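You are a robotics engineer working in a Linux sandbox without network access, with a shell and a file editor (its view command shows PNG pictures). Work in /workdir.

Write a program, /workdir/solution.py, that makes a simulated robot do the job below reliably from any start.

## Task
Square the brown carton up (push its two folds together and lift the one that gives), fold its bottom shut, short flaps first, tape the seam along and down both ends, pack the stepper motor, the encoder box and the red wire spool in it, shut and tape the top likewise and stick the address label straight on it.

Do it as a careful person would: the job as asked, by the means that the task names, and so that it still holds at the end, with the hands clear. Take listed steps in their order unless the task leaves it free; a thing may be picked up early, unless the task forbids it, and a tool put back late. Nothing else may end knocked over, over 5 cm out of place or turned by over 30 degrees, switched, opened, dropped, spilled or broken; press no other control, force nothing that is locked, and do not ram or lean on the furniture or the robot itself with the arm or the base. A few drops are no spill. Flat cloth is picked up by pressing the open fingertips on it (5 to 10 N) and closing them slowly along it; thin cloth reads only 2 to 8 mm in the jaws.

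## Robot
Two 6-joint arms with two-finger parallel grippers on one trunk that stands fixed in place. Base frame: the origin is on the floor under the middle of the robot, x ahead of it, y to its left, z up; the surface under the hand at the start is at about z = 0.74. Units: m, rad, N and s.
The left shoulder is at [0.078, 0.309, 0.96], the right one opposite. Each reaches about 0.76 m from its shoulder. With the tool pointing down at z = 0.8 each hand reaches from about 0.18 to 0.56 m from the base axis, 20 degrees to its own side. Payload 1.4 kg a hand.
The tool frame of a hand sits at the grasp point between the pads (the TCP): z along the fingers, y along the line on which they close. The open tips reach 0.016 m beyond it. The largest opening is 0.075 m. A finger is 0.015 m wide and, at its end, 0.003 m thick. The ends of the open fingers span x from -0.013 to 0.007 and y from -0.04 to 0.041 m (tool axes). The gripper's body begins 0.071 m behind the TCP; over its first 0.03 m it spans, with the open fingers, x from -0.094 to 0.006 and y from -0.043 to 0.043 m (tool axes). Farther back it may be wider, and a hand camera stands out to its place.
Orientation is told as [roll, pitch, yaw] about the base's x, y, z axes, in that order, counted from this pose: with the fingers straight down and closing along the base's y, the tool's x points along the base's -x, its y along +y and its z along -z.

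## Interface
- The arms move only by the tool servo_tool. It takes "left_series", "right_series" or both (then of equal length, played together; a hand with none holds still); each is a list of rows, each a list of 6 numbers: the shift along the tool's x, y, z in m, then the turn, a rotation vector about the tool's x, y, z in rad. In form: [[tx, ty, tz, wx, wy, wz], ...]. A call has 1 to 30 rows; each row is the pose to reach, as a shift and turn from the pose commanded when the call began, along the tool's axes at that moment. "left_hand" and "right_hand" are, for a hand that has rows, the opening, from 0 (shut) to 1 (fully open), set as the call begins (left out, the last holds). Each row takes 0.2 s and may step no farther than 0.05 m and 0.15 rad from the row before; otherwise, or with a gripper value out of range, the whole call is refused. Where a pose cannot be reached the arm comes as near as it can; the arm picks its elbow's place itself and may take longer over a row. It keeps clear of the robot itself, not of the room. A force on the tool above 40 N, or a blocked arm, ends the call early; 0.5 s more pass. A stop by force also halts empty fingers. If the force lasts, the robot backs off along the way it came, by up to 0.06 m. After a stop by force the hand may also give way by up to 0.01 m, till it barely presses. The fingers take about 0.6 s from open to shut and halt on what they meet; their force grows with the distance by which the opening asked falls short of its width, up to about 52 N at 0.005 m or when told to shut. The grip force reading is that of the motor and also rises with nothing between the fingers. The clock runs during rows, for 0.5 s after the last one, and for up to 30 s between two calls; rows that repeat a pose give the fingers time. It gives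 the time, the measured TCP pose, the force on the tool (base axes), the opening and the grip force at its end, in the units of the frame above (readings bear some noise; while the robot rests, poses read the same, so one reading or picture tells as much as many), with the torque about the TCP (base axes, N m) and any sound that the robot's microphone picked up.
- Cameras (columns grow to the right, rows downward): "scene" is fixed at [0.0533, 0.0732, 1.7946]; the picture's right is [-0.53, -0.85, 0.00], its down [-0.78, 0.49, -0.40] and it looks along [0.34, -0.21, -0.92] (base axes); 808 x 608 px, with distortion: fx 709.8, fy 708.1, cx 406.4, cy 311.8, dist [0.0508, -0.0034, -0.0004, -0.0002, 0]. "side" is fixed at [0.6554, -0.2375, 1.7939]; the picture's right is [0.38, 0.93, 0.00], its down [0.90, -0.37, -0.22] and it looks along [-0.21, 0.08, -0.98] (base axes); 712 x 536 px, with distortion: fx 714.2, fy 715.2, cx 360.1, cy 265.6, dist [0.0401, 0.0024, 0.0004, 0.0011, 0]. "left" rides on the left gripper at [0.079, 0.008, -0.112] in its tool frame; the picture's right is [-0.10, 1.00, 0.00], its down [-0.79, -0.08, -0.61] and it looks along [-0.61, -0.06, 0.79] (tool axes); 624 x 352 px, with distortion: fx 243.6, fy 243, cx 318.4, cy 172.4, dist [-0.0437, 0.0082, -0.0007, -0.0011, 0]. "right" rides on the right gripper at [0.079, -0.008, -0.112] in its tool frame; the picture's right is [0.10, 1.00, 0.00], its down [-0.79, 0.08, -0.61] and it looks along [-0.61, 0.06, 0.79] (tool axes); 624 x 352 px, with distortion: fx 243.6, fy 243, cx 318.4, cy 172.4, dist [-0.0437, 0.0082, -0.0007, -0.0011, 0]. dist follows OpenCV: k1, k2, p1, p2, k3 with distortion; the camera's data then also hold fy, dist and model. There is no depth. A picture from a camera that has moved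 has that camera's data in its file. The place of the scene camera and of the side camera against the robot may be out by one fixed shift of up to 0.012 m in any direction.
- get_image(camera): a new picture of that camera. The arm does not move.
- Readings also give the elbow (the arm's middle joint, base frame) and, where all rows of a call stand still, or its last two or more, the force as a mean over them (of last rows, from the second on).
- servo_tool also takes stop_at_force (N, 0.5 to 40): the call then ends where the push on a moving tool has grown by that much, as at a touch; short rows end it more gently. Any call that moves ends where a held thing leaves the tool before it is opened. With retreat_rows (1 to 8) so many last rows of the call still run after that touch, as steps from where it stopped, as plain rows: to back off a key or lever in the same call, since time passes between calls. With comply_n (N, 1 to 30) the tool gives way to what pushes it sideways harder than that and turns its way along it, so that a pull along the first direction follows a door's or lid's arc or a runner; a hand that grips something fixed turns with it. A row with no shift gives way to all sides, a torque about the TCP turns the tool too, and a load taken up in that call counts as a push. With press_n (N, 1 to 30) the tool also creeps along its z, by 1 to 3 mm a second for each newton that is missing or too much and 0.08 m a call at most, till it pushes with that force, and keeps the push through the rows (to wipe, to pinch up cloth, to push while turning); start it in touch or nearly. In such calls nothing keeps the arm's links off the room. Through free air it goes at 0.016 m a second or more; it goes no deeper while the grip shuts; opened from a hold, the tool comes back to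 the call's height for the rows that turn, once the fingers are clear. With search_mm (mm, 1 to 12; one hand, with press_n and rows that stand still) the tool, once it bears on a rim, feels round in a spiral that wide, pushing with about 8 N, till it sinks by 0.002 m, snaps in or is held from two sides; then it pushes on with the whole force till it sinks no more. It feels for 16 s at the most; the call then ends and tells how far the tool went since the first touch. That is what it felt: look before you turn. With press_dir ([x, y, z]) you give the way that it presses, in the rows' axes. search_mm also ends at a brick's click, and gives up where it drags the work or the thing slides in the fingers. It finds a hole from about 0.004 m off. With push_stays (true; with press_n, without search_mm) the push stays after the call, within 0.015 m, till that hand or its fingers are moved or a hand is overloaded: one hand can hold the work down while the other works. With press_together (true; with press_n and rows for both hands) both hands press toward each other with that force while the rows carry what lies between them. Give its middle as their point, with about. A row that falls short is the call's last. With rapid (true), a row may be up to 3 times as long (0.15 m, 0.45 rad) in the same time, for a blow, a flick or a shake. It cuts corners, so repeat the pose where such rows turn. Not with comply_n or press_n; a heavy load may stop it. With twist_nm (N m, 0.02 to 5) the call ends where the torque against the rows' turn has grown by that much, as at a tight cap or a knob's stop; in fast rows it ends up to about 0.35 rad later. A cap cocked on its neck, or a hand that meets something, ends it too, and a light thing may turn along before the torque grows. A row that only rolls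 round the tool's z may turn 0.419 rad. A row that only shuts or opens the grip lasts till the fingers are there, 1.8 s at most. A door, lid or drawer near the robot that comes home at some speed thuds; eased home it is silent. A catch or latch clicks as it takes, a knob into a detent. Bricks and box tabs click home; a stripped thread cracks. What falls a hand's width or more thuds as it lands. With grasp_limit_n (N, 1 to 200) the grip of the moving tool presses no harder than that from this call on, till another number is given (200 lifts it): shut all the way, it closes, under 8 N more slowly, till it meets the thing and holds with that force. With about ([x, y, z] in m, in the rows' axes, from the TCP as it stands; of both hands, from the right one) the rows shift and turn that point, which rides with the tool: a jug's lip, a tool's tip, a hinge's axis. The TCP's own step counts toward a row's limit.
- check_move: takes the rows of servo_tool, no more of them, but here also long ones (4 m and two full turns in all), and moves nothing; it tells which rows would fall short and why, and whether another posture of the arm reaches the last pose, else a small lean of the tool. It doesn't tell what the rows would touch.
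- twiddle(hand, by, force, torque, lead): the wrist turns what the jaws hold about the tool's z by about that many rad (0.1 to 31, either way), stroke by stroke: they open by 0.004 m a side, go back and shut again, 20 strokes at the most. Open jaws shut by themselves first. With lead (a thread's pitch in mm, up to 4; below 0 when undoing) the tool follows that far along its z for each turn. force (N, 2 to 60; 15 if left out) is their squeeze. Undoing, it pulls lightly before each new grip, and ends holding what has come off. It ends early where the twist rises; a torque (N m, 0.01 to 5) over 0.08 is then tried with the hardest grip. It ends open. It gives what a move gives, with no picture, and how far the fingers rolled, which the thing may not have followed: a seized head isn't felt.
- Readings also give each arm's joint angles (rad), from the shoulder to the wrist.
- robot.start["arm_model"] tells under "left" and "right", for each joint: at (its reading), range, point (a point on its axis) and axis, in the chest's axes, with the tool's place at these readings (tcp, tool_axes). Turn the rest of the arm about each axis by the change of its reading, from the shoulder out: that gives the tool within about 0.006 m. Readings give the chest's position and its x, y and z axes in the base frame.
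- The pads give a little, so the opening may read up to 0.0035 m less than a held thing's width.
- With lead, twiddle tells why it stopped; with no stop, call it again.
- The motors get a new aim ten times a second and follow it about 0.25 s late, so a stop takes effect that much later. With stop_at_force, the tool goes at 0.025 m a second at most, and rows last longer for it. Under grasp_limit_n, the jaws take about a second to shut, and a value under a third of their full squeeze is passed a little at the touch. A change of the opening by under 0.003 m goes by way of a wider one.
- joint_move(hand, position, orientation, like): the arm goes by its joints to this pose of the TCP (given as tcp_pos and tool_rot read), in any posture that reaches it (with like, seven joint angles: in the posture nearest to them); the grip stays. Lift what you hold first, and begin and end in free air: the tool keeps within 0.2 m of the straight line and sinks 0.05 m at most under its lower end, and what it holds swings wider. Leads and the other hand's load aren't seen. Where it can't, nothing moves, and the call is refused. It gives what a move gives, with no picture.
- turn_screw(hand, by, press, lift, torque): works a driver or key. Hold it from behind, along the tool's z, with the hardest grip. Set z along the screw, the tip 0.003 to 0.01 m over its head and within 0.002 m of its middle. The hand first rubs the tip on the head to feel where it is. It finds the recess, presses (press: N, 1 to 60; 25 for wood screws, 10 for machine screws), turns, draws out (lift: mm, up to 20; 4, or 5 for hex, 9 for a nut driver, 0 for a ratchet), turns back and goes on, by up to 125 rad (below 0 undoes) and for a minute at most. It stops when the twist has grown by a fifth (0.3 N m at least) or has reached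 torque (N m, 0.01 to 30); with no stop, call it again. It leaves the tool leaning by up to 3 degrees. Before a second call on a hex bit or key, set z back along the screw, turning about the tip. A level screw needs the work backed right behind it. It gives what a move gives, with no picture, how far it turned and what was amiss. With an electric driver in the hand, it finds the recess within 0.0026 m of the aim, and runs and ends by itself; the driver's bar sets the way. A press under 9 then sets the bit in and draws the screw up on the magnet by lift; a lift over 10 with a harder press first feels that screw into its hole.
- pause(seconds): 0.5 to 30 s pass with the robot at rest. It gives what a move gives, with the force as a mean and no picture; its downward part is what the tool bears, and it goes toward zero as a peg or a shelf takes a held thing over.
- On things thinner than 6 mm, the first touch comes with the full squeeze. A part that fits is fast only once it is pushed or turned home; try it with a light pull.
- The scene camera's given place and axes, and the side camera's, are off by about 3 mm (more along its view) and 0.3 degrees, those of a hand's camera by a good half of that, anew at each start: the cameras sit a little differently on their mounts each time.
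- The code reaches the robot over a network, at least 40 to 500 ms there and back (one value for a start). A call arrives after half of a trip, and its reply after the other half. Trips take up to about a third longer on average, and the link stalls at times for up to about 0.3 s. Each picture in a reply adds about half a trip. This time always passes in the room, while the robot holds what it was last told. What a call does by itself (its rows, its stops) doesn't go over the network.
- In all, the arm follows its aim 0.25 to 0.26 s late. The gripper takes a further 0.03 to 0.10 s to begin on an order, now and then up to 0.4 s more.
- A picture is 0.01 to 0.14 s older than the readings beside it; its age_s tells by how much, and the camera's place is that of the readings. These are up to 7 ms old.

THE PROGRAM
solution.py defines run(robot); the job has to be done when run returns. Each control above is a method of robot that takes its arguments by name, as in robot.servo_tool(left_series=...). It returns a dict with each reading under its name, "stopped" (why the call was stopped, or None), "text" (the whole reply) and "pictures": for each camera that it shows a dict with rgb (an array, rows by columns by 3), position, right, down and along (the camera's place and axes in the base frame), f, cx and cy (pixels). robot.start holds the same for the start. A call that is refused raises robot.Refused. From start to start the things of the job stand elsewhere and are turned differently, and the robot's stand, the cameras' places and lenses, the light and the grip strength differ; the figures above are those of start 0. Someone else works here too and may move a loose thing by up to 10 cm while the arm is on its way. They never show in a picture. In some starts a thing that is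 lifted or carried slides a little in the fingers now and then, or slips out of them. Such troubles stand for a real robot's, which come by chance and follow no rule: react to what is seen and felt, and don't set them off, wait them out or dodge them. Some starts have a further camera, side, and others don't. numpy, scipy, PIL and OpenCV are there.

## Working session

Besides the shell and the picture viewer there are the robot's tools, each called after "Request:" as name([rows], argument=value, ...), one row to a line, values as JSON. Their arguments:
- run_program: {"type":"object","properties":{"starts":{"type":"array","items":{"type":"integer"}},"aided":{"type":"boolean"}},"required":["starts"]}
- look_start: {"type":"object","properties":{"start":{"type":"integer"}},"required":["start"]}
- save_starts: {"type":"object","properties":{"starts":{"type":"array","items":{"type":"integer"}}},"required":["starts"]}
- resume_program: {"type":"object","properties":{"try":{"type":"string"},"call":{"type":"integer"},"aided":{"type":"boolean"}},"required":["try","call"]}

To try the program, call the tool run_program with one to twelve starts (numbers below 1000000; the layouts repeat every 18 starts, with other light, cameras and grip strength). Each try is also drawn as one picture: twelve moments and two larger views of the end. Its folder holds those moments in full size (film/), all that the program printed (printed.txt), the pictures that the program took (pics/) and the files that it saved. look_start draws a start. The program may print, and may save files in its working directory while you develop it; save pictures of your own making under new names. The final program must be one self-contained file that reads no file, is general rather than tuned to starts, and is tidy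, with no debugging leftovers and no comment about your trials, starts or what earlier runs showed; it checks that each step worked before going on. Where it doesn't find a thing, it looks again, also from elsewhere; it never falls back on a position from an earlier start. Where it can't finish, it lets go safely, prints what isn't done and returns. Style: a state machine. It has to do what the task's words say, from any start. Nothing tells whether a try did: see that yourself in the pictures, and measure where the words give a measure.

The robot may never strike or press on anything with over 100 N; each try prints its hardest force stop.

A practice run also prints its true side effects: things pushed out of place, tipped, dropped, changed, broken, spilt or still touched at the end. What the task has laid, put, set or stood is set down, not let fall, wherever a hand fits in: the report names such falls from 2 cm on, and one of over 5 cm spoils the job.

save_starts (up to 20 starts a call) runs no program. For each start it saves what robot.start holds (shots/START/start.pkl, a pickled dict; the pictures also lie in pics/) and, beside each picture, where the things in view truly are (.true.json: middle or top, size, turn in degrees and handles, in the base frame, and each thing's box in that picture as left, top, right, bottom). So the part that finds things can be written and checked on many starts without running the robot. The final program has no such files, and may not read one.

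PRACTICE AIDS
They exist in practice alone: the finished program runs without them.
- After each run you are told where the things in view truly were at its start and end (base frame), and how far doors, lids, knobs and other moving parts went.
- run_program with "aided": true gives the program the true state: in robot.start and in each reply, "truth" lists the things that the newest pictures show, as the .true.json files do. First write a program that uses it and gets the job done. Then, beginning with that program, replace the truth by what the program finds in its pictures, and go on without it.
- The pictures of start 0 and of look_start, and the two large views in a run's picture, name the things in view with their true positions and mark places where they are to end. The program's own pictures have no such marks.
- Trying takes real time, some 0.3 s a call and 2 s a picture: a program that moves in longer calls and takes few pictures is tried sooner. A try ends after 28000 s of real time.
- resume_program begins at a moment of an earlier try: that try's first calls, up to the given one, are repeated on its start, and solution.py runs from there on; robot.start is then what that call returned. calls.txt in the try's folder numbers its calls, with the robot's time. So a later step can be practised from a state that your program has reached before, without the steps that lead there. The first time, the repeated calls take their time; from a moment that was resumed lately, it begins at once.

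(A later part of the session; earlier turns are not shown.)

```bash
cd /workdir && cat src/job.py
```

```text
UNKNOWN = [box(frame([.65, -.2, .7]), .5, 1, .125), box(frame([.85, -.25, .9]), .3, .35, .11)]
# Postures (degrees) from which the hands' cameras cover the table.
SURVEY = {'right': [(29, 1, 91, 75, 34, -105), (6, 25, 100, 41, 54, -96), (-1, -18, 114, 74, 5, -25), (-51, 7, 125, 40, -63, 93)],
          'left': [(4, 13, 115, 47, 54, -97), (-21, 5, 86, 79, 11, 10), (-53, -3, 100, 62, -24, 95), (-48, 38, 60, 75, -44, 78)]}


class Bench:
    """What is known of the table, and the ways of moving over it and looking at it."""

    def __init__(self, robot):
        self.bot = Bot(robot)
        self.eyes = Eyes(self.bot)
        self.places, self.carton = {}, None
        self.front = self.left = None
        self.loads = {s: NO_LOAD for s in SIDES}

    def limb(self, side, opening=None):
        return Limb(self.bot.arm[side], self.bot.opening(side) if opening is None else opening, self.loads[side])

    def boxes(self, but=()):
        boxes = [b for name, place in self.places.items() if name not in but for b in boxes_of(name, place)]
        return boxes + (self.carton.boxes() if self.carton and CARTON not in but else [])

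    def obstacles(self, side=None, but=()):
        """All that is in the way of one arm, or of both."""
        boxes = TRUNK + [TABLE_TOP] + (self.boxes(but) if self.places else UNKNOWN)
        return boxes + ([self.limb(OTHER[side]).body(self.bot.angles(OTHER[side]))] if side else [])

    def travel(self, side, goal, opening=None, but=(), speed=0.22):
        """Through free air to a pose."""
        bot = self.bot
        q, room = bot.arm[side].solve(goal)
        if room < -0.1:
            raise Trouble('a pose is out of reach')
        limb = self.limb(side, max(bot.opening(side), opening or 0))
        way = limb.route(bot.angles(side), bot.arm[side].within(q), self.obstacles(side, but))
        bot.swing({side: way}, speed, grips=None if opening is None else {side: opening})

    def park(self, *sides):
        for side in sides:
            spot = tip_at(V(.27, .5 * OUT[side], .98), tilted(rad(25) * OUT[side], rad(25)))
            if gap(self.bot.pose(side), spot)[0] > 0.04:
                self.travel(side, spot)

    def look(self, side, target, distances, slope=30, bearing=None):
        """A picture of the target by this hand's camera, at about that slope to the vertical and towards that bearing."""
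        bot = self.bot
        poses = np.concatenate([self.eyes.vantage(side, target, ANY_WAY, d) for d in distances])
        ray = target - (poses @ self.eyes.mount[side])[:, :3, 3]
        amiss = (np.arccos(-ray[:, 2] / np.linalg.norm(ray, axis=1)) - rad(slope)) ** 2
        if bearing is not None:
            amiss += 0.25 * wrap(np.arctan2(ray[:, 1], ray[:, 0]) - bearing) ** 2
        keep = np.argsort(amiss)[:len(amiss) // 3]
        q, mark = self.limb(side).rate(poses[keep], self.obstacles(side), False)
        far = 0.1 * ((q - bot.angles(side)) ** 2).sum(1)
        self.travel(side, poses[keep[np.argmin(6 * (1 - mark) ** 2 + 4 * amiss[keep] + far)]])
        return self.shoot(side)

    def shoot(self, camera):
        return self.eyes.shoot(camera)

    def overview(self):
        """Pictures of the whole table."""
        self.park('left')
        views = []
        for side in ('right', 'left'):
            for posture in SURVEY[side]:
                self.travel(side, self.bot.arm[side].pose(np.radians(posture)), 0.0)
                views.append(self.shoot(side))
            if side == 'right':
                self.park(side)
                views += [self.shoot(camera) for camera in self.eyes.fixed]
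        return views

    def free_cells(self, margin, but=()):
        """The cells of the map that lie on the table and this far from all things."""
        points = np.dstack([MAP, np.full(MAP.shape[:2], TABLE + 0.02)])
        inside = (MAP[..., 0] > self.front + margin) & (MAP[..., 1] < self.left - margin) & (MAP[..., 1] > self.places[GUN][1] - 0.12)
        inside &= (MAP - self.places[LEAFLET][:2]) @ level(self.places[LEAFLET][2])[:2] < 0.1
        return inside & (distances(points, [(T, half + 0.03 * EZ) for T, half in self.boxes(but)]) > margin)

    def locate(self, name, views):
        """Finds a thing in these views, at its place or near it; tells how far it was from there."""
        known = self.places[name]
        for view in views:
            view.hide(solids(self.carton.boxes()) if self.carton else [], 1)
        fit = self.eyes.fit(views, [model_of(name, known)], (20, 14, 10, 6, 4, 3))
        if fit.share < SURE:
            near = self.free_cells(0.0, [name]) & (np.linalg.norm(MAP - known[:2], axis=-1) < 0.15)
            yaws = [y for y in KINDS[name].yaws if name in ITEMS or abs(wrap(rad(y) - known[2], math.pi if name == FLAT else 2 * math.pi)) < 0.7]
            place = search(views, KINDS[name].patches, yaws, near)[0]
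            if name == FLAT:
                place[2] = known[2] + wrap(place[2] - known[2], math.pi)
            fit = max(fit, refine(self.eyes, name, views, place, (20, 14, 10, 6, 4, 3)), key=lambda f: f.share)
        self.trace(name, fit)
        if fit.share < LIKELY:
            return None
        self.eyes.learn(fit)
        self.places[name] = fit.numbers
        return norm(fit.numbers[:2] - known[:2])

    def sight(self, name, sides, distances):
        """Looks at a thing from near by; where it isn't found, from farther off and from elsewhere."""
        for slope, more in ((30, 0), (15, .1), (45, .06)):
            target = on_table(*self.places[name], .02)[:3, 3]
            moved = self.locate(name, [self.look(side, target, np.add(distances, more), slope) for side in sides])
            if moved is not None:
                return moved
        raise Trouble('the %s is not to be seen' % name)

    def examine(self, guesses=None, sides=SIDES, shear=0.04, folds=0.1):
        """Looks at the carton and keeps the one of these guesses that fits best, put right."""
        guesses = guesses or [self.carton]
        spread = [.02, .02, .12, shear] + [folds] * 4
        for slope, bearing, more in ((45, 60, 0), (30, 90, .04), (55, 30, .04)):
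            target = self.carton.pose()[:3, 3]
            views = [self.look(side, target, (.36 + more, .4 + more), slope, -OUT[side] * rad(bearing)) for side in sides]
            for shifts in ([(0, 0)], [(x, y) for x in (-.06, 0, .06) for y in (-.06, 0, .06)]):
                tried = [guess.changed(place=guess.numbers[:3] + [x, y, 0]) for guess in guesses for x, y in shifts]
                fit, guess = max(((self.eyes.fit(views, [g.model(spread)], (30, 20, 14, 10, 6, 4)), g) for g in tried), key=lambda pair: pair[0].share)
                self.trace(CARTON, fit)
                if fit.share > 0.5:
                    self.eyes.learn(fit)
                    self.carton = guess._replace(numbers=fit.numbers)
                    return
        raise Trouble('the carton is not to be made out')

    def trace(self, name, fit):
        pass


SURE, LIKELY = 0.6, 0.4
Grasp = namedtuple('Grasp', 'pose grasp goal mark')


def grasps(name):
    """Poses of the hand on an item, in the item's frame; the same as they may be approached, somewhat askew; and the cost of that."""
    yaws = {ENCODER: (0, 180), MOTOR: range(0, 360, 90), SPOOL: range(0, 360, 12)}[name]
    askew = [(0, 0)] if name == SPOOL else [(twist, lean) for twist in (0, -10, 10, -20, 20) for lean in (0, -12, 12)]
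    p = V(0, 0, 2 * KINDS[name].parts[0][1][2] - 0.01)
    found = [(frame(p, tilted(rad(yaw), rad(tilt))), frame(p, Rz(rad(yaw + twist)) @ Rx(rad(lean)) @ tilted(0, rad(tilt))),
              0.012 * abs(twist) + 0.03 * abs(lean) + 0.01 * max(tilt - 32, 0))
             for yaw in yaws for tilt in range(0, 57, 8) for twist, lean in askew]
    return [np.array(column) for column in zip(*found)]


def load_of(name, grasp):
    """An item in the hand, as balls."""
    half = KINDS[name].parts[0][1]
    centres = [(x, 0, half[2]) for x in {half[1] - half[0], half[0] - half[1]}]
    return np.array([(*p, half[1] + 0.004) for p in apply(inv(grasp), centres)])


class Job(Bench):
    """The state machine: each state is a method that does one step, checks it and names the next state."""

    def __init__(self, robot):
        super().__init__(robot)
        self.visits = Counter()

    def survey(self):
        self.places, self.front, self.left = take_stock(self.eyes, self.overview())
        return 'make_room'

    def flat_spot(self):
        """Where the flat carton is opened: across the robot, next to the tape gun, and short of the feeder and the leaflet."""
        y = self.places[GUN][1] + 0.32
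        beside = 1.4 * max(self.places[LABEL][1] - y - 0.32, 0)
        farthest = min(0.42, 0.66 + 0.85 * y, self.places[LEAFLET][0] - 0.17, self.places[LABEL][0] - 0.19 + beside)
        return V(max(self.front + 0.125, farthest), y, math.pi / 2)

    def work_spot(self, yaw=90):
        return V(np.clip(0.43, self.front + 0.11, self.front + 0.21), -0.155, rad(yaw))

    def wanted_room(self):
        """How far each cell of the map lies outside the room that the work on the carton takes."""
        spot = self.work_spot()
        boxes = [box(on_table(*spot), 0.14, 0.13, 1)]
        if FLAT in self.places:
            start, goal = self.places[FLAT], self.flat_spot()
            goal[2] = start[2] + wrap(goal[2] - start[2])
            boxes += [box(on_table(*place), 0.195, TUBE + 0.005, 1) for place in np.linspace(start, goal, 7)]
            boxes.append(box(on_table(*goal) @ frame([0.25, 0, 0]), 0.06, 0.08, 1))
        return distances(np.dstack([MAP, np.full(MAP.shape[:2], TABLE)]), boxes)

    def make_room(self):
        room = self.wanted_room()
        spare = {name: room.flat[np.linalg.norm(MAP - self.places[name][:2], axis=-1).argmin()] for name in ITEMS}
        name = min(spare, key=spare.get)
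        if spare[name] > 0.04:
            return 'align'
        self.set_aside(name)
        return 'make_room'

    def set_aside(self, name):
        """Puts an item on a free spot out of the carton's way, where the right hand can take it."""
        reach = {side: np.linalg.norm(MAP - self.bot.arm[side].base[:2], axis=-1) for side in SIDES}
        room = self.wanted_room()
        cost = reach['right'] + 6 * np.maximum(0.06 - room, 0) + 3 * (room < 0.046) + 5 * (reach['left'] > 0.57) + 5 * (MAP[..., 0] < 0.23)
        cost += sum(weight * ~self.free_cells(margin, [name]) for margin, weight in ((0.03, 5), (0.042, 0.2), (0.055, 0.06), (0.07, 0.03)))
        goals = []
        for _ in range(3):
            spot = MAP.reshape(-1, 2)[cost.argmin()]
            goals += [on_table(*spot, heading(spot - self.bot.arm['right'].base[:2]) + rad(a + b)) for a in (0, 15, -15, 30, -30) for b in (0, 180)]
            cost += np.linalg.norm(MAP - spot, axis=-1) < 0.04
        boxes = self.obstacles(None, [name])
        side = max(SIDES, key=lambda s: self.choose_grasp(s, name, goals, boxes).mark + 0.1 * OUT[s])
        self.park(OTHER[side])
        plan = self.take(side, name, goals, boxes)
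        self.put(side, name, plan.goal @ plan.grasp)
        self.places[name] = V(*plan.goal[:2, 3], heading(plan.goal[:3, 0]))

    def choose_grasp(self, side, name, goals, boxes):
        """The grasp and the goal with which the hand has most room, both in taking the item and in putting it down."""
        held, approach, cost = grasps(name)
        poses = on_table(*self.places[name]) @ approach
        q, first = self.limb(side, OPEN).rate(poses, self.obstacles(None, [name]), False)
        kinds, kind = np.unique(held.round(6), axis=0, return_inverse=True)
        last = self.limb(side, 0.062).rate(np.array(goals)[:, None] @ kinds, boxes, False)[1].reshape(len(goals), -1)[:, kind.ravel()]
        mark = np.minimum(np.minimum(first, last), 0.7) - 0.5 * cost
        i, j = np.unravel_index((mark - 0.03 * ((q - self.bot.angles(side)) ** 2).sum(1) - 0.004 * np.arange(len(goals))[:, None]).argmax(), mark.shape)
        return Grasp(poses[j], held[j], goals[i], mark[i, j])

    def take(self, side, name, goals, boxes):
        """Picks an item up, with a grasp that also suits one of the goals."""
        bot = self.bot
        for _ in range(4):
            T = self.choose_grasp(side, name, goals, boxes).pose
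            above = shifted(self.eyes.vantage(side, T[:3, 3], T[:3, :3], 0.19), 0, 0, 0.01)
            if self.limb(side, OPEN).rate(above, self.obstacles(side), False)[1][0] > 0.4:
                self.travel(side, above, OPEN)
                moved = self.locate(name, [self.shoot(side)])
                if moved is not None and moved < 0.025:
                    break
            if self.sight(name, [side], (0.2, 0.24)) < 0.025:
                break
        plan = self.choose_grasp(side, name, goals, boxes)
        T = plan.pose
        self.note('take', side, name, describe(T), plan.mark)
        self.travel(side, shifted(T, 0, 0, 0.05), OPEN)
        bot.settle({side: shifted(T, 0, 0, 0.05)})
        bot.move({side: shifted(bot.aim(side), 0, 0, -0.05)}, 0.08)
        bot.grip({side: 0}, 6, grasp_limit_n=35)
        width = 2 * KINDS[name].parts[0][1][1]
        self.note('gripped', bot.opening(side), (bot.pose(side) - T)[:3, 3])
        if abs(bot.opening(side) - width) > 0.009:
            self.let_go(side)
            raise Trouble('the %s was not gripped' % name)
        plan = plan._replace(grasp=shifted(plan.grasp, 0, 0, bot.pose(side)[2, 3] - T[2, 3]))
        bot.move({side: shifted(bot.aim(side), 0, 0, 0.06)}, 0.1)
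        self.loads[side] = load_of(name, plan.grasp)
        return plan

    def put(self, side, name, T):
        bot = self.bot
        self.travel(side, shifted(T, 0, 0, 0.06), but=[name], speed=0.16)
        bot.move({side: shifted(T, 0, 0, 0.03)}, 0.1)
        bot.settle({side: shifted(T, 0, 0, 0.03)})
        bot.move({side: shifted(bot.aim(side), 0, 0, -0.034)}, 0.06, rest=1)
        self.note('put', bot.opening(side), (bot.pose(side) - T)[:3, 3])
        self.let_go(side, bot.opening(side) + 0.016)

    def let_go(self, side, opening=OPEN):
        self.bot.grip({side: opening}, 3, grasp_limit_n=200)
        self.loads[side] = NO_LOAD
        self.bot.move({side: shifted(self.bot.aim(side), 0, 0, 0.06)}, 0.12)

    def align(self):
        """Slides the flat carton to its spot under two fingertips."""
        bot = self.bot
        self.sight(FLAT, SIDES, (0.3, 0.33))
        start = self.places[FLAT]
        step = self.flat_spot() - start
        step[2] = wrap(step[2])
        if (abs(step) < [0.03, 0.018, rad(6)]).all():
            return 'raise_fold'
        if min(self.wanted_room().flat[np.linalg.norm(MAP - self.places[name][:2], axis=-1).argmin()] for name in ITEMS) < 0.025:
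            return 'make_room'
        step /= max(1, abs(step[2]) / rad(50))
        ways = {}
        for side in SIDES:
            spots = [V(*(start + t * step)[:2], TABLE + 0.009) + OUT[side] * 0.1 * level(math.pi / 2 + (t - 0.5) * step[2]) for t in np.linspace(0, 1, 5)]
< truncated lines 285-322 >
...t
        bot.settle({s: shifted(T, 0, 0, 0.025) for s, T in poses.items()})
        bot.move({s: shifted(bot.aim(s), 0, 0, -0.036) for s in poses}, 0.06, rest=1)
        return {s: shifted(T, 0, 0, tip_of(bot.pose(s))[2] - tip_of(T)[2]) for s, T in poses.items()}

    def raise_fold(self):
        """Pushes the two folds together and lifts the right one, till the carton stands open."""
        bot, F = self.bot, on_table(*self.places[FLAT])
        along, half, attempt = F[:3, 0], LONG + SHORT, self.visits['raise_fold'] - 1
        # The carton gives most easily when the left fingertip's edge meets the crease itself.
        tilts = ((35, 0), (28, -4), (42, 3))[attempt % 3]
        poses = {'left': self.backstop(F, half + 0.014, rad(tilts[0])),
                 'right': self.best('right', apply(F, [-half - 0.017, 0, 0]), [tilted(heading(along), rad(tilts[1]), rad(r)) for r in (90, -90)])}
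        self.both_to({s: shifted(poses[s], 0, 0, 0.025) for s in SIDES}, dict.fromkeys(SIDES, 0.0))
        poses = self.touch_table(poses)
        self.note('down')
        poses['right'] = shifted(poses['right'], 0, 0, 0.002)
        bot.move({'right': poses['right']}, 0.06)
        bot.settle({'right': poses['right']})
        bot.move({'right': shifted(bot.aim('right'), 0.052 * along)}, 0.05, rest=1)
        self.note('touch', *[tip_of(bot.pose(s)) - tip_of(poses[s]) for s in SIDES])
        poses = {s: shifted(T, along * ((tip_of(bot.pose(s)) - tip_of(T)) @ along)) for s, T in poses.items()}

        def push(angle, force, lift=1.0):
            a, sink = rad(angle), np.interp(angle, (20, 90), (0, 0.025))
            fold = shifted(poses['right'], 2 * SHORT * (1 - math.cos(a)) * along + (2 * SHORT - sink) * math.sin(a) * EZ)
            return {'left': bot.arm['left'].loaded(poses['left'], -force * along - 5 * EZ), 'right': bot.arm['right'].loaded(fold, force * along + lift * EZ)}

        def span():
            return norm(tip_of(bot.pose('left')) - tip_of(bot.pose('right')))
        self.both([push(0, 4, 0), push(0, 10, 0)], 0.05)
        flat = span()
        self.note('push', flat)
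        for args in ((10, 10), (12, 15), (14, 20), (25, 14), (40, 10)):
            bot.move(push(*args), 0.06)
            self.note('push', *args, span())
        opened = span() < flat - 0.012
        self.both([push(a, f) for a, f in (((55, 4), (70, 3), (90, 2), (80, 0)) if opened else ((20, 6), (3, 3), (3, 0)))], 0.08)
        self.note('raised')
        self.both([{'left': poses['left'], 'right': push(45 * opened, 0)['right']},
                   {'left': shifted(poses['left'], 0.02 * along + 0.05 * EZ), 'right': shifted(push(30 * opened, 0)['right'], 0.05 * EZ - 0.015 * along)}], 0.1)
        self.note('free')
        if not opened:
            return 'align'
        self.carton = Carton(LYING, False, np.r_[apply(F, [0.03, 0, 0])[:2], heading(along), rad(-50), np.zeros(4)])
        del self.places[FLAT]
        return 'square_up'

    def both(self, steps, speed, **options):
        self.bot.move({side: [step[side] for step in steps] for side in steps[0]}, speed, **options)

    def square_up(self):
        """Folds the walls on past square, so that they spring back to square."""
        bot = self.bot
        self.examine([self.carton, self.carton.changed(shear=rad(-25))], shear=0.3, folds=0.02)
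        angle = 90 + deg(self.carton.numbers[3])
        if angle > 78:
            return 'stand_up'
        F = on_table(*self.carton.numbers[:3]) @ frame([SHORT * math.cos(rad(angle)), 0, 0])
        along, stop = F[:3, 0], self.backstop(F, LONG + 0.012, rad(50))

        def corner(degrees, tilt, back=0.0):
            """The open right hand astride the upper right edge, with a fingertip on each wall."""
            a = rad(degrees)
            lean = min(rad(42), (math.pi - a) / 2)
            R = Rz(heading(along) - math.pi / 2) @ Rx(lean) @ tilted(0, rad(tilt))
            slope = max(a, math.pi / 2 - lean)
            edge = V(-LONG - BOARD - 2 * SHORT * math.cos(a), 0, 2 * BOARD + 2 * SHORT * math.sin(a))
            outer = edge + np.interp(degrees, (50, 90), (0.028, 0.036)) * math.sin(lean) * V(1 / math.tan(slope), 0, -1)
            return tip_at(apply(F, outer + 0.018 * V(math.cos(lean), 0, math.sin(lean))) - back * R[:, 2], R)
        tilt = max((15, 25, 35), key=lambda t: min(self.limb('right').rate([corner(a, t) for a in (angle, 100, 148)], TRUNK)[1].min(), 0.9))
        self.both_to({'left': shifted(stop, 0, 0, 0.025), 'right': corner(angle, tilt, 0.05)}, {'left': 0.0, 'right': 0.036})
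        stop = self.touch_table({'left': stop})['left']
        F = shifted(F, 0.01 * along)

        def press(degrees, push, down):
            return bot.arm['right'].loaded(corner(degrees, tilt), push * along - down * EZ)
        bot.move({'right': [press(a, 2, np.interp(a, (50, 95), (0, 4))) for a in np.linspace(angle, 92, 7)]}, 0.08)
        self.note('astride')
        bot.move({'right': press(98, 0, 7), 'left': stop}, 0.08)
        bot.move({'left': [shifted(stop, 0.02 * (along + EZ)), shifted(stop, 0.04 * along + 0.1 * EZ)]}, 0.15)
        self.travel('left', shifted(stop, 0.13 * along + 0.17 * EZ))
        self.note('alone')
        bot.move({'right': [press(a, 1, 7) for a in (110, 120, 130, 140, 148)]}, 0.08, rest=3)
        self.note('over')
        bot.move({'right': [press(a, 0, 3) for a in (130, 115, 100)] + [corner(88, tilt), corner(86, tilt, 0.06)]}, 0.08)
        self.note('free')
        self.carton = self.carton.changed(place=[*F[:2, 3], heading(along)], shear=0)
        return 'square_up'

    def end_grasp(self, side, path, offset, rigid):
        """The poses in which a hand best bears on its end of the carton along the path, and their mark.

        A rigid hand turns with the carton and bears on it with open fingers; else the closed fingertips are a pivot."""
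        out = OUT[side] * EX
        slants = [(rad(slant), V(0, math.cos(a), math.sin(a))) for slant in (15, 25, 35, 45, 52) for a in np.radians(range(0, 360, 15))]
        Rs = np.array([axes_zy(d * math.sin(s) - out * math.cos(s), np.cross(out, d)) @ Rz(rad(roll))
                       for s, d in slants for roll in range(0, 360, 180 if rigid else 45)])
        ways = np.array([tip_at(apply(T, (LONG + BOARD + 0.004) * out + offset), (T if rigid else path[len(path) // 2])[:3, :3] @ Rs) for T in path])
        limb, boxes = self.limb(side, 0.05 * rigid), self.obstacles(None, [CARTON])
        q, mark = limb.rate(ways[0], boxes + self.carton.boxes())
        for poses in [shifted(ways[k], 0.035 * path[k][:3, :3] @ out) for k in (0, -1)] + list(ways[1:]):
            ok = mark > -0.3
            mark[ok] = np.minimum(mark[ok], limb.rate(poses[ok], boxes, False)[1])
        best = np.argmax(np.minimum(mark, 0.8) - Rs[:, :, 2] @ out - 0.02 * ((q - self.bot.angles(side)) ** 2).sum(1))
        return ways[:, best], mark[best]

    def carry(self, stance, place):
        """Takes the carton by its ends between both hands and brings it to this stance and place."""
        bot, start = self.bot, self.carton
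        steps = [start._replace(stance=start.stance + t * (stance - start.stance)).changed(place=start.numbers[:3] + t * (place - start.numbers[:3]))
                 for t in np.linspace(0, 1, 9)]
        tipped = stance != start.stance
        path = [shifted(step.pose(), 0, 0, 0.016 * (tipped and 0 < k < 8)) for k, step in enumerate(steps)]
        rigid = {'left': tipped, 'right': False}
        ways, marks = zip(*(self.end_grasp(side, path, -0.03 * tipped * EY, rigid[side]) for side in SIDES))
        self.note('carry', *['%s %.2f' % (describe(w[0]), m) for w, m in zip(ways, marks)])
        if min(marks) < -0.1:
            raise Trouble('the hands have no room to take the carton')

        def hold(k, off, force=0.0, shift=0.0):
            outs = [OUT[side] * path[k][:3, 0] for side in SIDES]
            return {s: bot.arm[s].loaded(shifted(way[k], off * out + shift), force * (0.15 * tipped * EZ - out)) for s, way, out in zip(SIDES, ways, outs)}
        self.both_to(hold(0, 0.03), {side: 0.05 * rigid[side] for side in SIDES})
        bot.settle(hold(0, 0.03))
        self.both([hold(0, 0), hold(0, -0.004, 5)], 0.05)
        self.note('squeezed')
        self.both([hold(k, -0.004, 5) for k in range(1, 9)], 0.1)
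        lack = np.mean([(way[-1] - bot.pose(s))[:3, 3] for s, way in zip(SIDES, ways)], 0)
        self.note('carried', lack)
        shift = lack.clip(-0.015, 0.015) - 0.004 * tipped * EZ
        self.both([hold(-1, -0.004, 5, shift), hold(-1, 0, 0, shift), hold(-1, 0.03, 0, shift)], 0.06)
        self.carton = steps[-1]
        self.note('released')

    def stand_up(self):
        """Turns the carton so that its open end is up."""
        self.carry(self.carton.stance + math.pi / 2, self.work_spot())
        if self.carton.stance == STANDING:
            return 'pack' if self.carton.sealed else 'fold_short'
        self.examine()
        return 'stand_up'

    def fold_short(self):
        """Folds both short flaps far down into the carton, so that they stay well inclined."""
        bot = self.bot
        self.examine()
        ways = {}
        for side, k in (('left', LEFT_END), ('right', RIGHT_END)):
            def stroke(turn):
                bearing = heading(-self.carton.hinge(k, 0)[:3, 0]) + OUT[side] * rad(turn)
                return [tip_at(apply(self.carton.hinge(k, rad(a)), [0.005, 0, 0.055]), tilted(bearing, rad(np.interp(a, (0, 90, 135), (60, 44, 29)))))
                        for a in (-35, 0, 25, 50, 75, 100, 120, 140, 160)]
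            ways[side] = stroke(max((15, 5, 25, -5), key=lambda turn: min(self.limb(side, 0).rate(stroke(turn), TRUNK)[1].min(), 0.7)))
            self.note(side, describe(ways[side][0]), self.limb(side, 0).rate(ways[side], TRUNK)[1].min())
        self.both_to({s: ways[s][0] for s in SIDES}, dict.fromkeys(SIDES, 0.0))
        bot.settle({s: ways[s][0] for s in SIDES})
        bot.move({s: ways[s][1:] for s in SIDES}, 0.1, rest=2)
        self.note('short')
        bot.move({s: ways[s][-3:2:-1] + [shifted(ways[s][1], 0, 0, 0.03)] for s in SIDES}, 0.13)
        self.carton = self.carton.changed(folds=np.radians([70, 0, 70, 0]))
        return 'fold_long'

    def on_lid(self, x, y, z, force=0.0, tilt=46, turn=10):
        """The left fingertips over the carton's rim, pressing down with this force."""
        S = self.carton.rim()
        return self.bot.arm['left'].loaded(tip_at(apply(S, [x, y, z]), S[:3, :3] @ tilted(math.pi + rad(turn), rad(tilt))), -force * EZ)

    def fold_long(self):
        """Pins the short flaps down, folds the near flap over them and then the far one."""
        bot = self.bot
        self.examine([self.carton, self.carton.changed(folds=0)])
        if min(self.carton.numbers[4::2]) < rad(45):
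            return 'fold_short'
        S = self.carton.rim()

        def pin(side, roll, opening, y, force=0.0, out=0.0, up=0.0):
            """A finger's edge across the rim at one end; rolled, the other finger closes on the near flap."""
            R = S[:3, :3] @ tilted(math.pi * (side == 'left') + OUT[side] * rad(8), rad(62), -OUT[side] * rad(roll))
            edge = V(0.007, OUT[side] * (opening / 2 + 0.005), -0.009)
            return bot.arm[side].loaded(frame(apply(S, [OUT[side] * (LONG + 0.003 + out), y, up]) - R @ edge, R), -force * EZ, edge)

        def pins(**where):
            return {'left': pin('left', 0, 0, -0.035, **where), 'right': pin('right', 15, OPEN, 0.03, **where)}
        self.note('pins', *[describe(T) + '%.2f' % bot.arm[s].solve(T)[1] for s, T in pins().items()], describe(pin('right', 90, .04, .02)) + '%.2f' % bot.arm['right'].solve(pin('right', 90, .04, .02, 12))[1], bot.arm['left'].solve(self.on_lid(.02, .025, .006, 13))[1])
        self.both_to(pins(out=0.05, up=0.035), {'left': 0.0, 'right': OPEN})
        self.both([pins(up=0.025), pins(), pins(force=12)], 0.08, rest=1)
        self.note('pinned')
        for roll, opening, y in ((45, OPEN, .03), (70, .065, .025), (85, .05, .02), (90, .04, .02)):
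            bot.move({'right': pin('right', roll, opening, y, 12)}, 0.1, grips={'right': opening}, rest=1)
        self.note('claw')
        bot.move({'left': [pins()['left'], pins(out=0.01, up=0.07)['left'], self.on_lid(.06, .02, .07), self.on_lid(.02, .025, .05)]}, 0.15)
        bot.move({'left': [self.on_lid(.02, .025, .028), self.on_lid(.02, .025, .028, 5)]}, 0.1, rest=1)
        self.note('left on')
        bot.move({'right': pin('right', 90, .065, .02, up=0.004)}, 0.1, grips={'right': .065}, rest=1)
        bot.move({'right': pin('right', 90, .065, .02, out=0.08, up=0.004)}, 0.1)
        bot.move({'left': [self.on_lid(.02, .025, .006, 5), self.on_lid(.02, .025, .006, 13)]}, 0.1, rest=1)
        self.note('flat')
        self.carton = self.carton.changed(folds=np.radians([90, 0, 90, 90]))
        return 'fold_far'

    def fold_far(self):
        """The right fingers reach over the far flap's edge and draw it down, while the left ones hold the near flap."""
        bot, angles, stations = self.bot, (0, 20, 40, 60, 80, 90), []
        Rs = Rz(self.carton.numbers[2]) @ orientations(range(-110, -49, 10), (50, 55, 60), (-20, 0, 20))
        for a in angles:
            H = self.carton.hinge(FAR_SIDE, rad(a))
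            dip = np.minimum(np.arctan2(-Rs[:, :, 2] @ H[:3, 2], Rs[:, :, 2] @ H[:3, 0]) % (2 * math.pi), math.pi / 2)
            tips = np.stack([.007 * np.sin(dip) + .022 * np.cos(dip), 0 * dip - .045, FLAP + .007 * np.cos(dip) - .022 * np.sin(dip)], -1)
            stations.append((tip_at(apply(H, tips), Rs), self.obstacles('right', [CARTON]) + self.carton.changed(folds=np.radians([90, a, 90, 90])).boxes()))
        way, mark = self.limb('right', 0).chain(stations)
        self.note('far', describe(way[0]), describe(way[-1]), mark)
        self.travel('right', shifted(way[0], 0, 0, 0.03), 0.0)
        bot.move({'right': [way[0]] + [bot.arm['right'].loaded(T, force * (T[:3, 0] if a < 70 else -EZ), (0, 0, -0.005))
                                       for T, a, force in zip(way, angles, (7, 7, 6, 6, 7, 10))]}, 0.07, rest=1)
        self.note('far flat')
        bot.move({'left': [self.on_lid(.02, .025, .006), self.on_lid(.04, .04, .08)]}, 0.1)
        bot.move({'right': way[:2:-1] + [shifted(way[3], 0, 0, 0.04)]}, 0.12)
        self.note('free')
        self.carton = self.carton.changed(folds=np.radians([70, 52, 70, 52]))
        return 'turn'

    def best(self, side, tip, Rs, opening=0.0):
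        """Of the poses with these tool axes and the fingertips there, the first that suits the arm well."""
        poses = tip_at(tip, np.array(Rs))
        marks = self.limb(side, opening).rate(poses, self.obstacles(None, [FLAT, CARTON]))[1]
        best = np.argmax(np.minimum(marks, 0.6) - 0.02 * np.arange(len(marks)))
        self.note('best', describe(poses[best]), marks[best])
        return poses[best]
```

```bash
cd /workdir && sed -n 280,325p src/job.py; cat src/bot.py src/carton.py
```

```text
            return 'make_room'
        step /= max(1, abs(step[2]) / rad(50))
        ways = {}
        for side in SIDES:
            spots = [V(*(start + t * step)[:2], TABLE + 0.009) + OUT[side] * 0.1 * level(math.pi / 2 + (t - 0.5) * step[2]) for t in np.linspace(0, 1, 5)]
            Rs = orientations(range(-120, 121, 15), (20, 30, 40, 50), (0,))
            Rs = Rs[Rs[:, 1, 2] * OUT[side] < -0.1]
            marks = np.min([self.limb(side, 0).rate(tip_at(p, Rs), self.obstacles(None, [FLAT]))[1] for p in spots], 0)
            ways[side] = [tip_at(p, Rs[np.argmax(marks - 0.1 * Rs[:, 1, 2] * OUT[side] - 0.3 * Rs[:, 2, 2])]) for p in spots]
            self.note(side, describe(ways[side][0]), marks.max())
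        self.both_to({s: shifted(ways[s][0], 0, 0, 0.03) for s in SIDES}, dict.fromkeys(SIDES, 0.0))
        bot.move({s: bot.arm[s].loaded(ways[s][0], -6 * EZ) for s in SIDES}, 0.08)
        ends = {s: (bot.pose(s) + ways[s][-1] - ways[s][0])[:3, 3] for s in SIDES}
        self.note('pressed')
        bot.move({s: [bot.arm[s].loaded(T, -6 * EZ) for T in ways[s][1:]] for s in SIDES}, 0.07)
        for _ in range(3):
            lack = {s: (ends[s] - bot.pose(s)[:3, 3]) * [1, 1, 0] for s in SIDES}
            self.note('dragged', *lack.values())
            if max(map(norm, lack.values())) > 0.006:
                bot.move({s: shifted(bot.aim(s), lack[s].clip(-0.02, 0.02)) for s in SIDES}, 0.07)
        bot.move({s: [bot.pose(s), shifted(bot.pose(s), 0, 0, 0.05)] for s in SIDES}, 0.12)
        self.places[FLAT] = start + step
        return 'align'

    def both_to(self, goals, openings):
        """Both hands to their poses, first the one whose goal is freer of the other arm."""
        def room(side):
            q = self.bot.arm[side].solve(goals[side])[0]
            return self.limb(side).clearance(q[None], self.obstacles(side)[-1:]).min()
        order = sorted(SIDES, key=room, reverse=True)
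        if room(order[0]) < 0.02:
            self.park(order[1])
        for side in order:
            self.travel(side, goals[side], openings[side])

    def backstop(self, F, reach, tilt):
        """The left fingertips, lying this far to the left of F and pointing at it."""
        tip = apply(F, [reach + .003 * math.cos(tilt), 0, .003 * math.sin(tilt)])
        return self.best('left', tip, [tilted(heading(-F[:3, 0]) + rad(turn), tilt, rad(roll)) for turn in (0, 12, 24, 36) for roll in (-90, 90)])

    def touch_table(self, poses):
        """Lowers the hands until their tips rest on the table; gives the poses at the heights felt."""
        bot = self.bot
        bot.settle({s: shifted(T, 0, 0, 0.025) for s, T in poses.items()})
        bot.move({s: shifted(bot.aim(s), 0, 0, -0.036) for s in poses}, 0.06, rest=1)
        return {s: shifted(T, 0, 0, tip_of(bot.pose(s))[2] - tip_of(T)[2]) for s, T in poses.items()}


FLAWS = 13


class Trouble(Exception):
    """A step did not come off."""


class Bot:
    """Absolute, true poses on top of the relative servo_tool rows: readings and aims are corrected for the arms' flaws."""

    def __init__(self, robot):
        self.robot, self.now = robot, robot.start
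        self.arm = {s: Arm(robot.start, s) for s in SIDES}
        self.flaws = {s: np.zeros(FLAWS) for s in SIDES}
        self.sent = {s: self.reading(s) for s in SIDES}
        self.heard, self.holding = '', set()

    def reading(self, side):
        R = Rotation.from_euler('xyz', self.now[side + '_tool_rot']).as_matrix() @ R_DOWN
        return frame(self.now[side + '_tcp_pos'], R)

    def read_angles(self, side):
        return self.arm[side].angles(self.now[side + '_joint angles'])

    def offset(self, side, q):
        return self.arm[side].slips(q) @ self.flaws[side]

    def angles(self, side):
        q = self.read_angles(side)
        return q + self.offset(side, q)

    def pose(self, side):
        return self.arm[side].pose(self.angles(side))

    def aim(self, side):
        q = self.arm[side].solve(self.sent[side])[0]
        return self.arm[side].pose(q + self.offset(side, q))

    def lag(self, side):
        return self.aim(side)[:3, 3] - self.pose(side)[:3, 3]

    def opening(self, side):
        return self.now[side + '_finger_gap']

    @staticmethod
    def fill(rows, legs, step, turn):
        """Adds to each hand's rows as many as the longest leg needs."""
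        count = max(1, math.ceil(max(max(d / step, a / turn) for d, a in (gap(*leg) for leg in legs.values())) - 1e-6))
        for side, (A, B) in legs.items():
            rows[side] += [between(A, B, (i + 1) / count) for i in range(count)]

    def play(self, paths, grips=None, rest=0, **options):
        """Runs through the joint angles, one set a row; a hand whose path is shorter waits at its end."""
        count, goals = max(map(len, paths.values())) + rest, {}
        for side, path in paths.items():
            q = true = np.array(path)[np.minimum(np.arange(count), len(path) - 1)]
            for _ in range(3):
                q = true - self.offset(side, q)
            goals[side] = self.arm[side].pose(self.arm[side].within(q))
        done = 0
        while done < count:
            rows, passed = {side: [self.sent[side]] for side in paths}, []
            while len(passed) < 30 and done < count:
                self.fill(rows, {s: (rows[s][-1], goals[s][done]) for s in paths}, 0.048, 0.145)
                passed += [done] * (len(rows[side]) - len(passed) - 2) + [done + 1]
                done += 1
            done = passed[self.send({s: poses[1:31] for s, poses in rows.items()}, grips or {}, options) - 1]

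    def send(self, rows, grips, options):
        """One call with these poses; tells how many of them were passed."""
        args = dict(options)
        for side, poses in rows.items():
            steps = [inv(self.sent[side]) @ T for T in poses]
            args[side + '_series'] = [[float(x) for x in (*D[:3, 3], *rotvec(D[:3, :3]))] for D in steps]
            if side in grips:
                args[side + '_hand'] = float(np.clip(grips[side] / OPEN, 0, 1))
        try:
            self.now = self.robot.servo_tool(**args)
        except self.robot.Refused as why:
            raise Trouble('a move was refused: %s' % why)
        self.heard += ''.join(line for line in self.now['text'].split('\n') if line.startswith('heard'))
        stopped = self.now['stopped']
        if not stopped and 'out of reach' not in self.now['text']:
            self.sent.update({s: poses[-1] for s, poses in rows.items()})
            return len(steps)
        # After a stop a hand that was not moving stays where it has been pushed to.
        self.sent.update({s: self.reading(s) for s in (SIDES if stopped else rows)})
        lost = re.search(r'row (\d+) \((\w+) hand\): the held thing left', stopped or '')
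        if lost and lost[2] not in self.holding:
            return int(np.clip(int(lost[1]) - 1, 1, len(steps)))
        raise Trouble('a move ended early: %s' % (stopped or 'out of reach'))

    def move(self, ways, speed=0.15, **options):
        """Straight lines through the way points; two hands pass theirs at the same time."""
        ways = {s: [w] if np.ndim(w) == 2 else list(w) for s, w in ways.items()}
        rows = {s: [self.aim(s)] for s in ways}
        for k in range(max(len(w) for w in ways.values())):
            self.fill(rows, {s: (rows[s][-1], w[min(k, len(w) - 1)]) for s, w in ways.items()}, 0.2 * speed, min(0.13, 0.9 * speed))
        self.play({s: self.arm[s].solve(np.array(r[1:]))[0] for s, r in rows.items()}, **options)

    def swing(self, ways, speed=0.22, **options):
        """Evenly in the joints through the given sets of angles."""
        paths = {}
        for side, stops in ways.items():
            arm = self.arm[side]
            stops = [arm.solve(self.aim(side))[0]] + list(stops)
            fine = np.concatenate([np.linspace(a, b, 2 + int(80 * np.abs(b - a).max()))[1:] for a, b in zip(stops, stops[1:])])
            last, paths[side] = self.aim(side), []
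            for q, following in zip(fine, arm.pose(fine[1:])):
                d, a = gap(last, following)
                if d > 0.2 * speed or a > 0.135:
                    last = arm.pose(q)
                    paths[side].append(q)
            paths[side].append(fine[-1])
        self.play(paths, **options)

    def grip(self, grips, rows=4, **options):
        self.move({s: self.aim(s) for s in grips}, grips=grips, rest=rows - 1, **options)

    def settle(self, goals, speed=0.1):
        """Takes up what the soft arms lack of these poses."""
        self.move({s: shifted(self.aim(s), T[:3, 3] - self.pose(s)[:3, 3]) for s, T in goals.items()}, speed)


STANDING, LYING, UPENDED = 0, -math.pi / 2, -math.pi
LEFT_END, FAR_SIDE, RIGHT_END, NEAR_SIDE = range(4)


class Carton(namedtuple('Carton', 'stance sealed numbers')):
    """The opened carton. Its x runs along its length and its z to the end that is worked on; the other end may be sealed.

    The stance is its turn about x; the numbers are x, y, yaw, shear and the folds of the four flaps at that end."""

    def changed(self, **values):
        numbers = self.numbers.copy()
        for name, value in values.items():
            numbers[{'place': slice(0, 3), 'shear': 3, 'folds': slice(4, 8)}[name]] = value
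        return self._replace(numbers=numbers)

    def walls(self):
        """The middle of each wall's inner face, with x pointing out."""
        shear = self.numbers[3]
        across = SHORT * level(math.pi / 2 + shear)
        return [frame(LONG * EX, Rz(shear)), frame(-across, Rz(-math.pi / 2)), frame(-LONG * EX, Rz(math.pi + shear)), frame(across, Rz(math.pi / 2))]

    def panels(self):
        """Walls and flaps in the carton's own frame."""
        panels = []
        for k, wall in enumerate(self.walls()):
            width = LONG if k % 2 else SHORT
            panels.append((wall @ frame([BOARD / 2, 0, 0]), V(BOARD / 2, width, WALL / 2)))
            for end, fold in ((1, self.numbers[4 + k]), (-1, self.sealed * math.pi / 2)):
                hinge = wall @ frame([0, 0, end * WALL / 2], Ry(-end * fold))
                panels.append((hinge @ frame([BOARD / 2, 0, end * FLAP / 2]), V(BOARD / 2, width - .002, FLAP / 2)))
        return panels

    def grounded(self, T):
        """The pose, raised or lowered until the carton rests on the table."""
        low = min((T @ P)[2, 3] - np.abs((T @ P)[2, :3]) @ half for P, half in self.panels())
        return shifted(T, 0, 0, TABLE - low)

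    def pose(self):
        return self.grounded(on_table(*self.numbers[:3]) @ frame(R=Rx(self.stance)))

    def rim(self):
        return self.pose() @ frame([0, 0, WALL / 2])

    def hinge(self, k, fold):
        """A flap's frame at its hinge: z runs up the flap and x out of its outer face."""
        return self.pose() @ self.walls()[k] @ frame([0, 0, WALL / 2], Ry(-fold))

    def boxes(self):
        T = self.pose()
        return [box(T @ P, *half) for P, half in self.panels()]

    def model(self, spread):
        return Model(lambda numbers: solids(self._replace(numbers=numbers).boxes()), like_card, self.numbers, spread)
```

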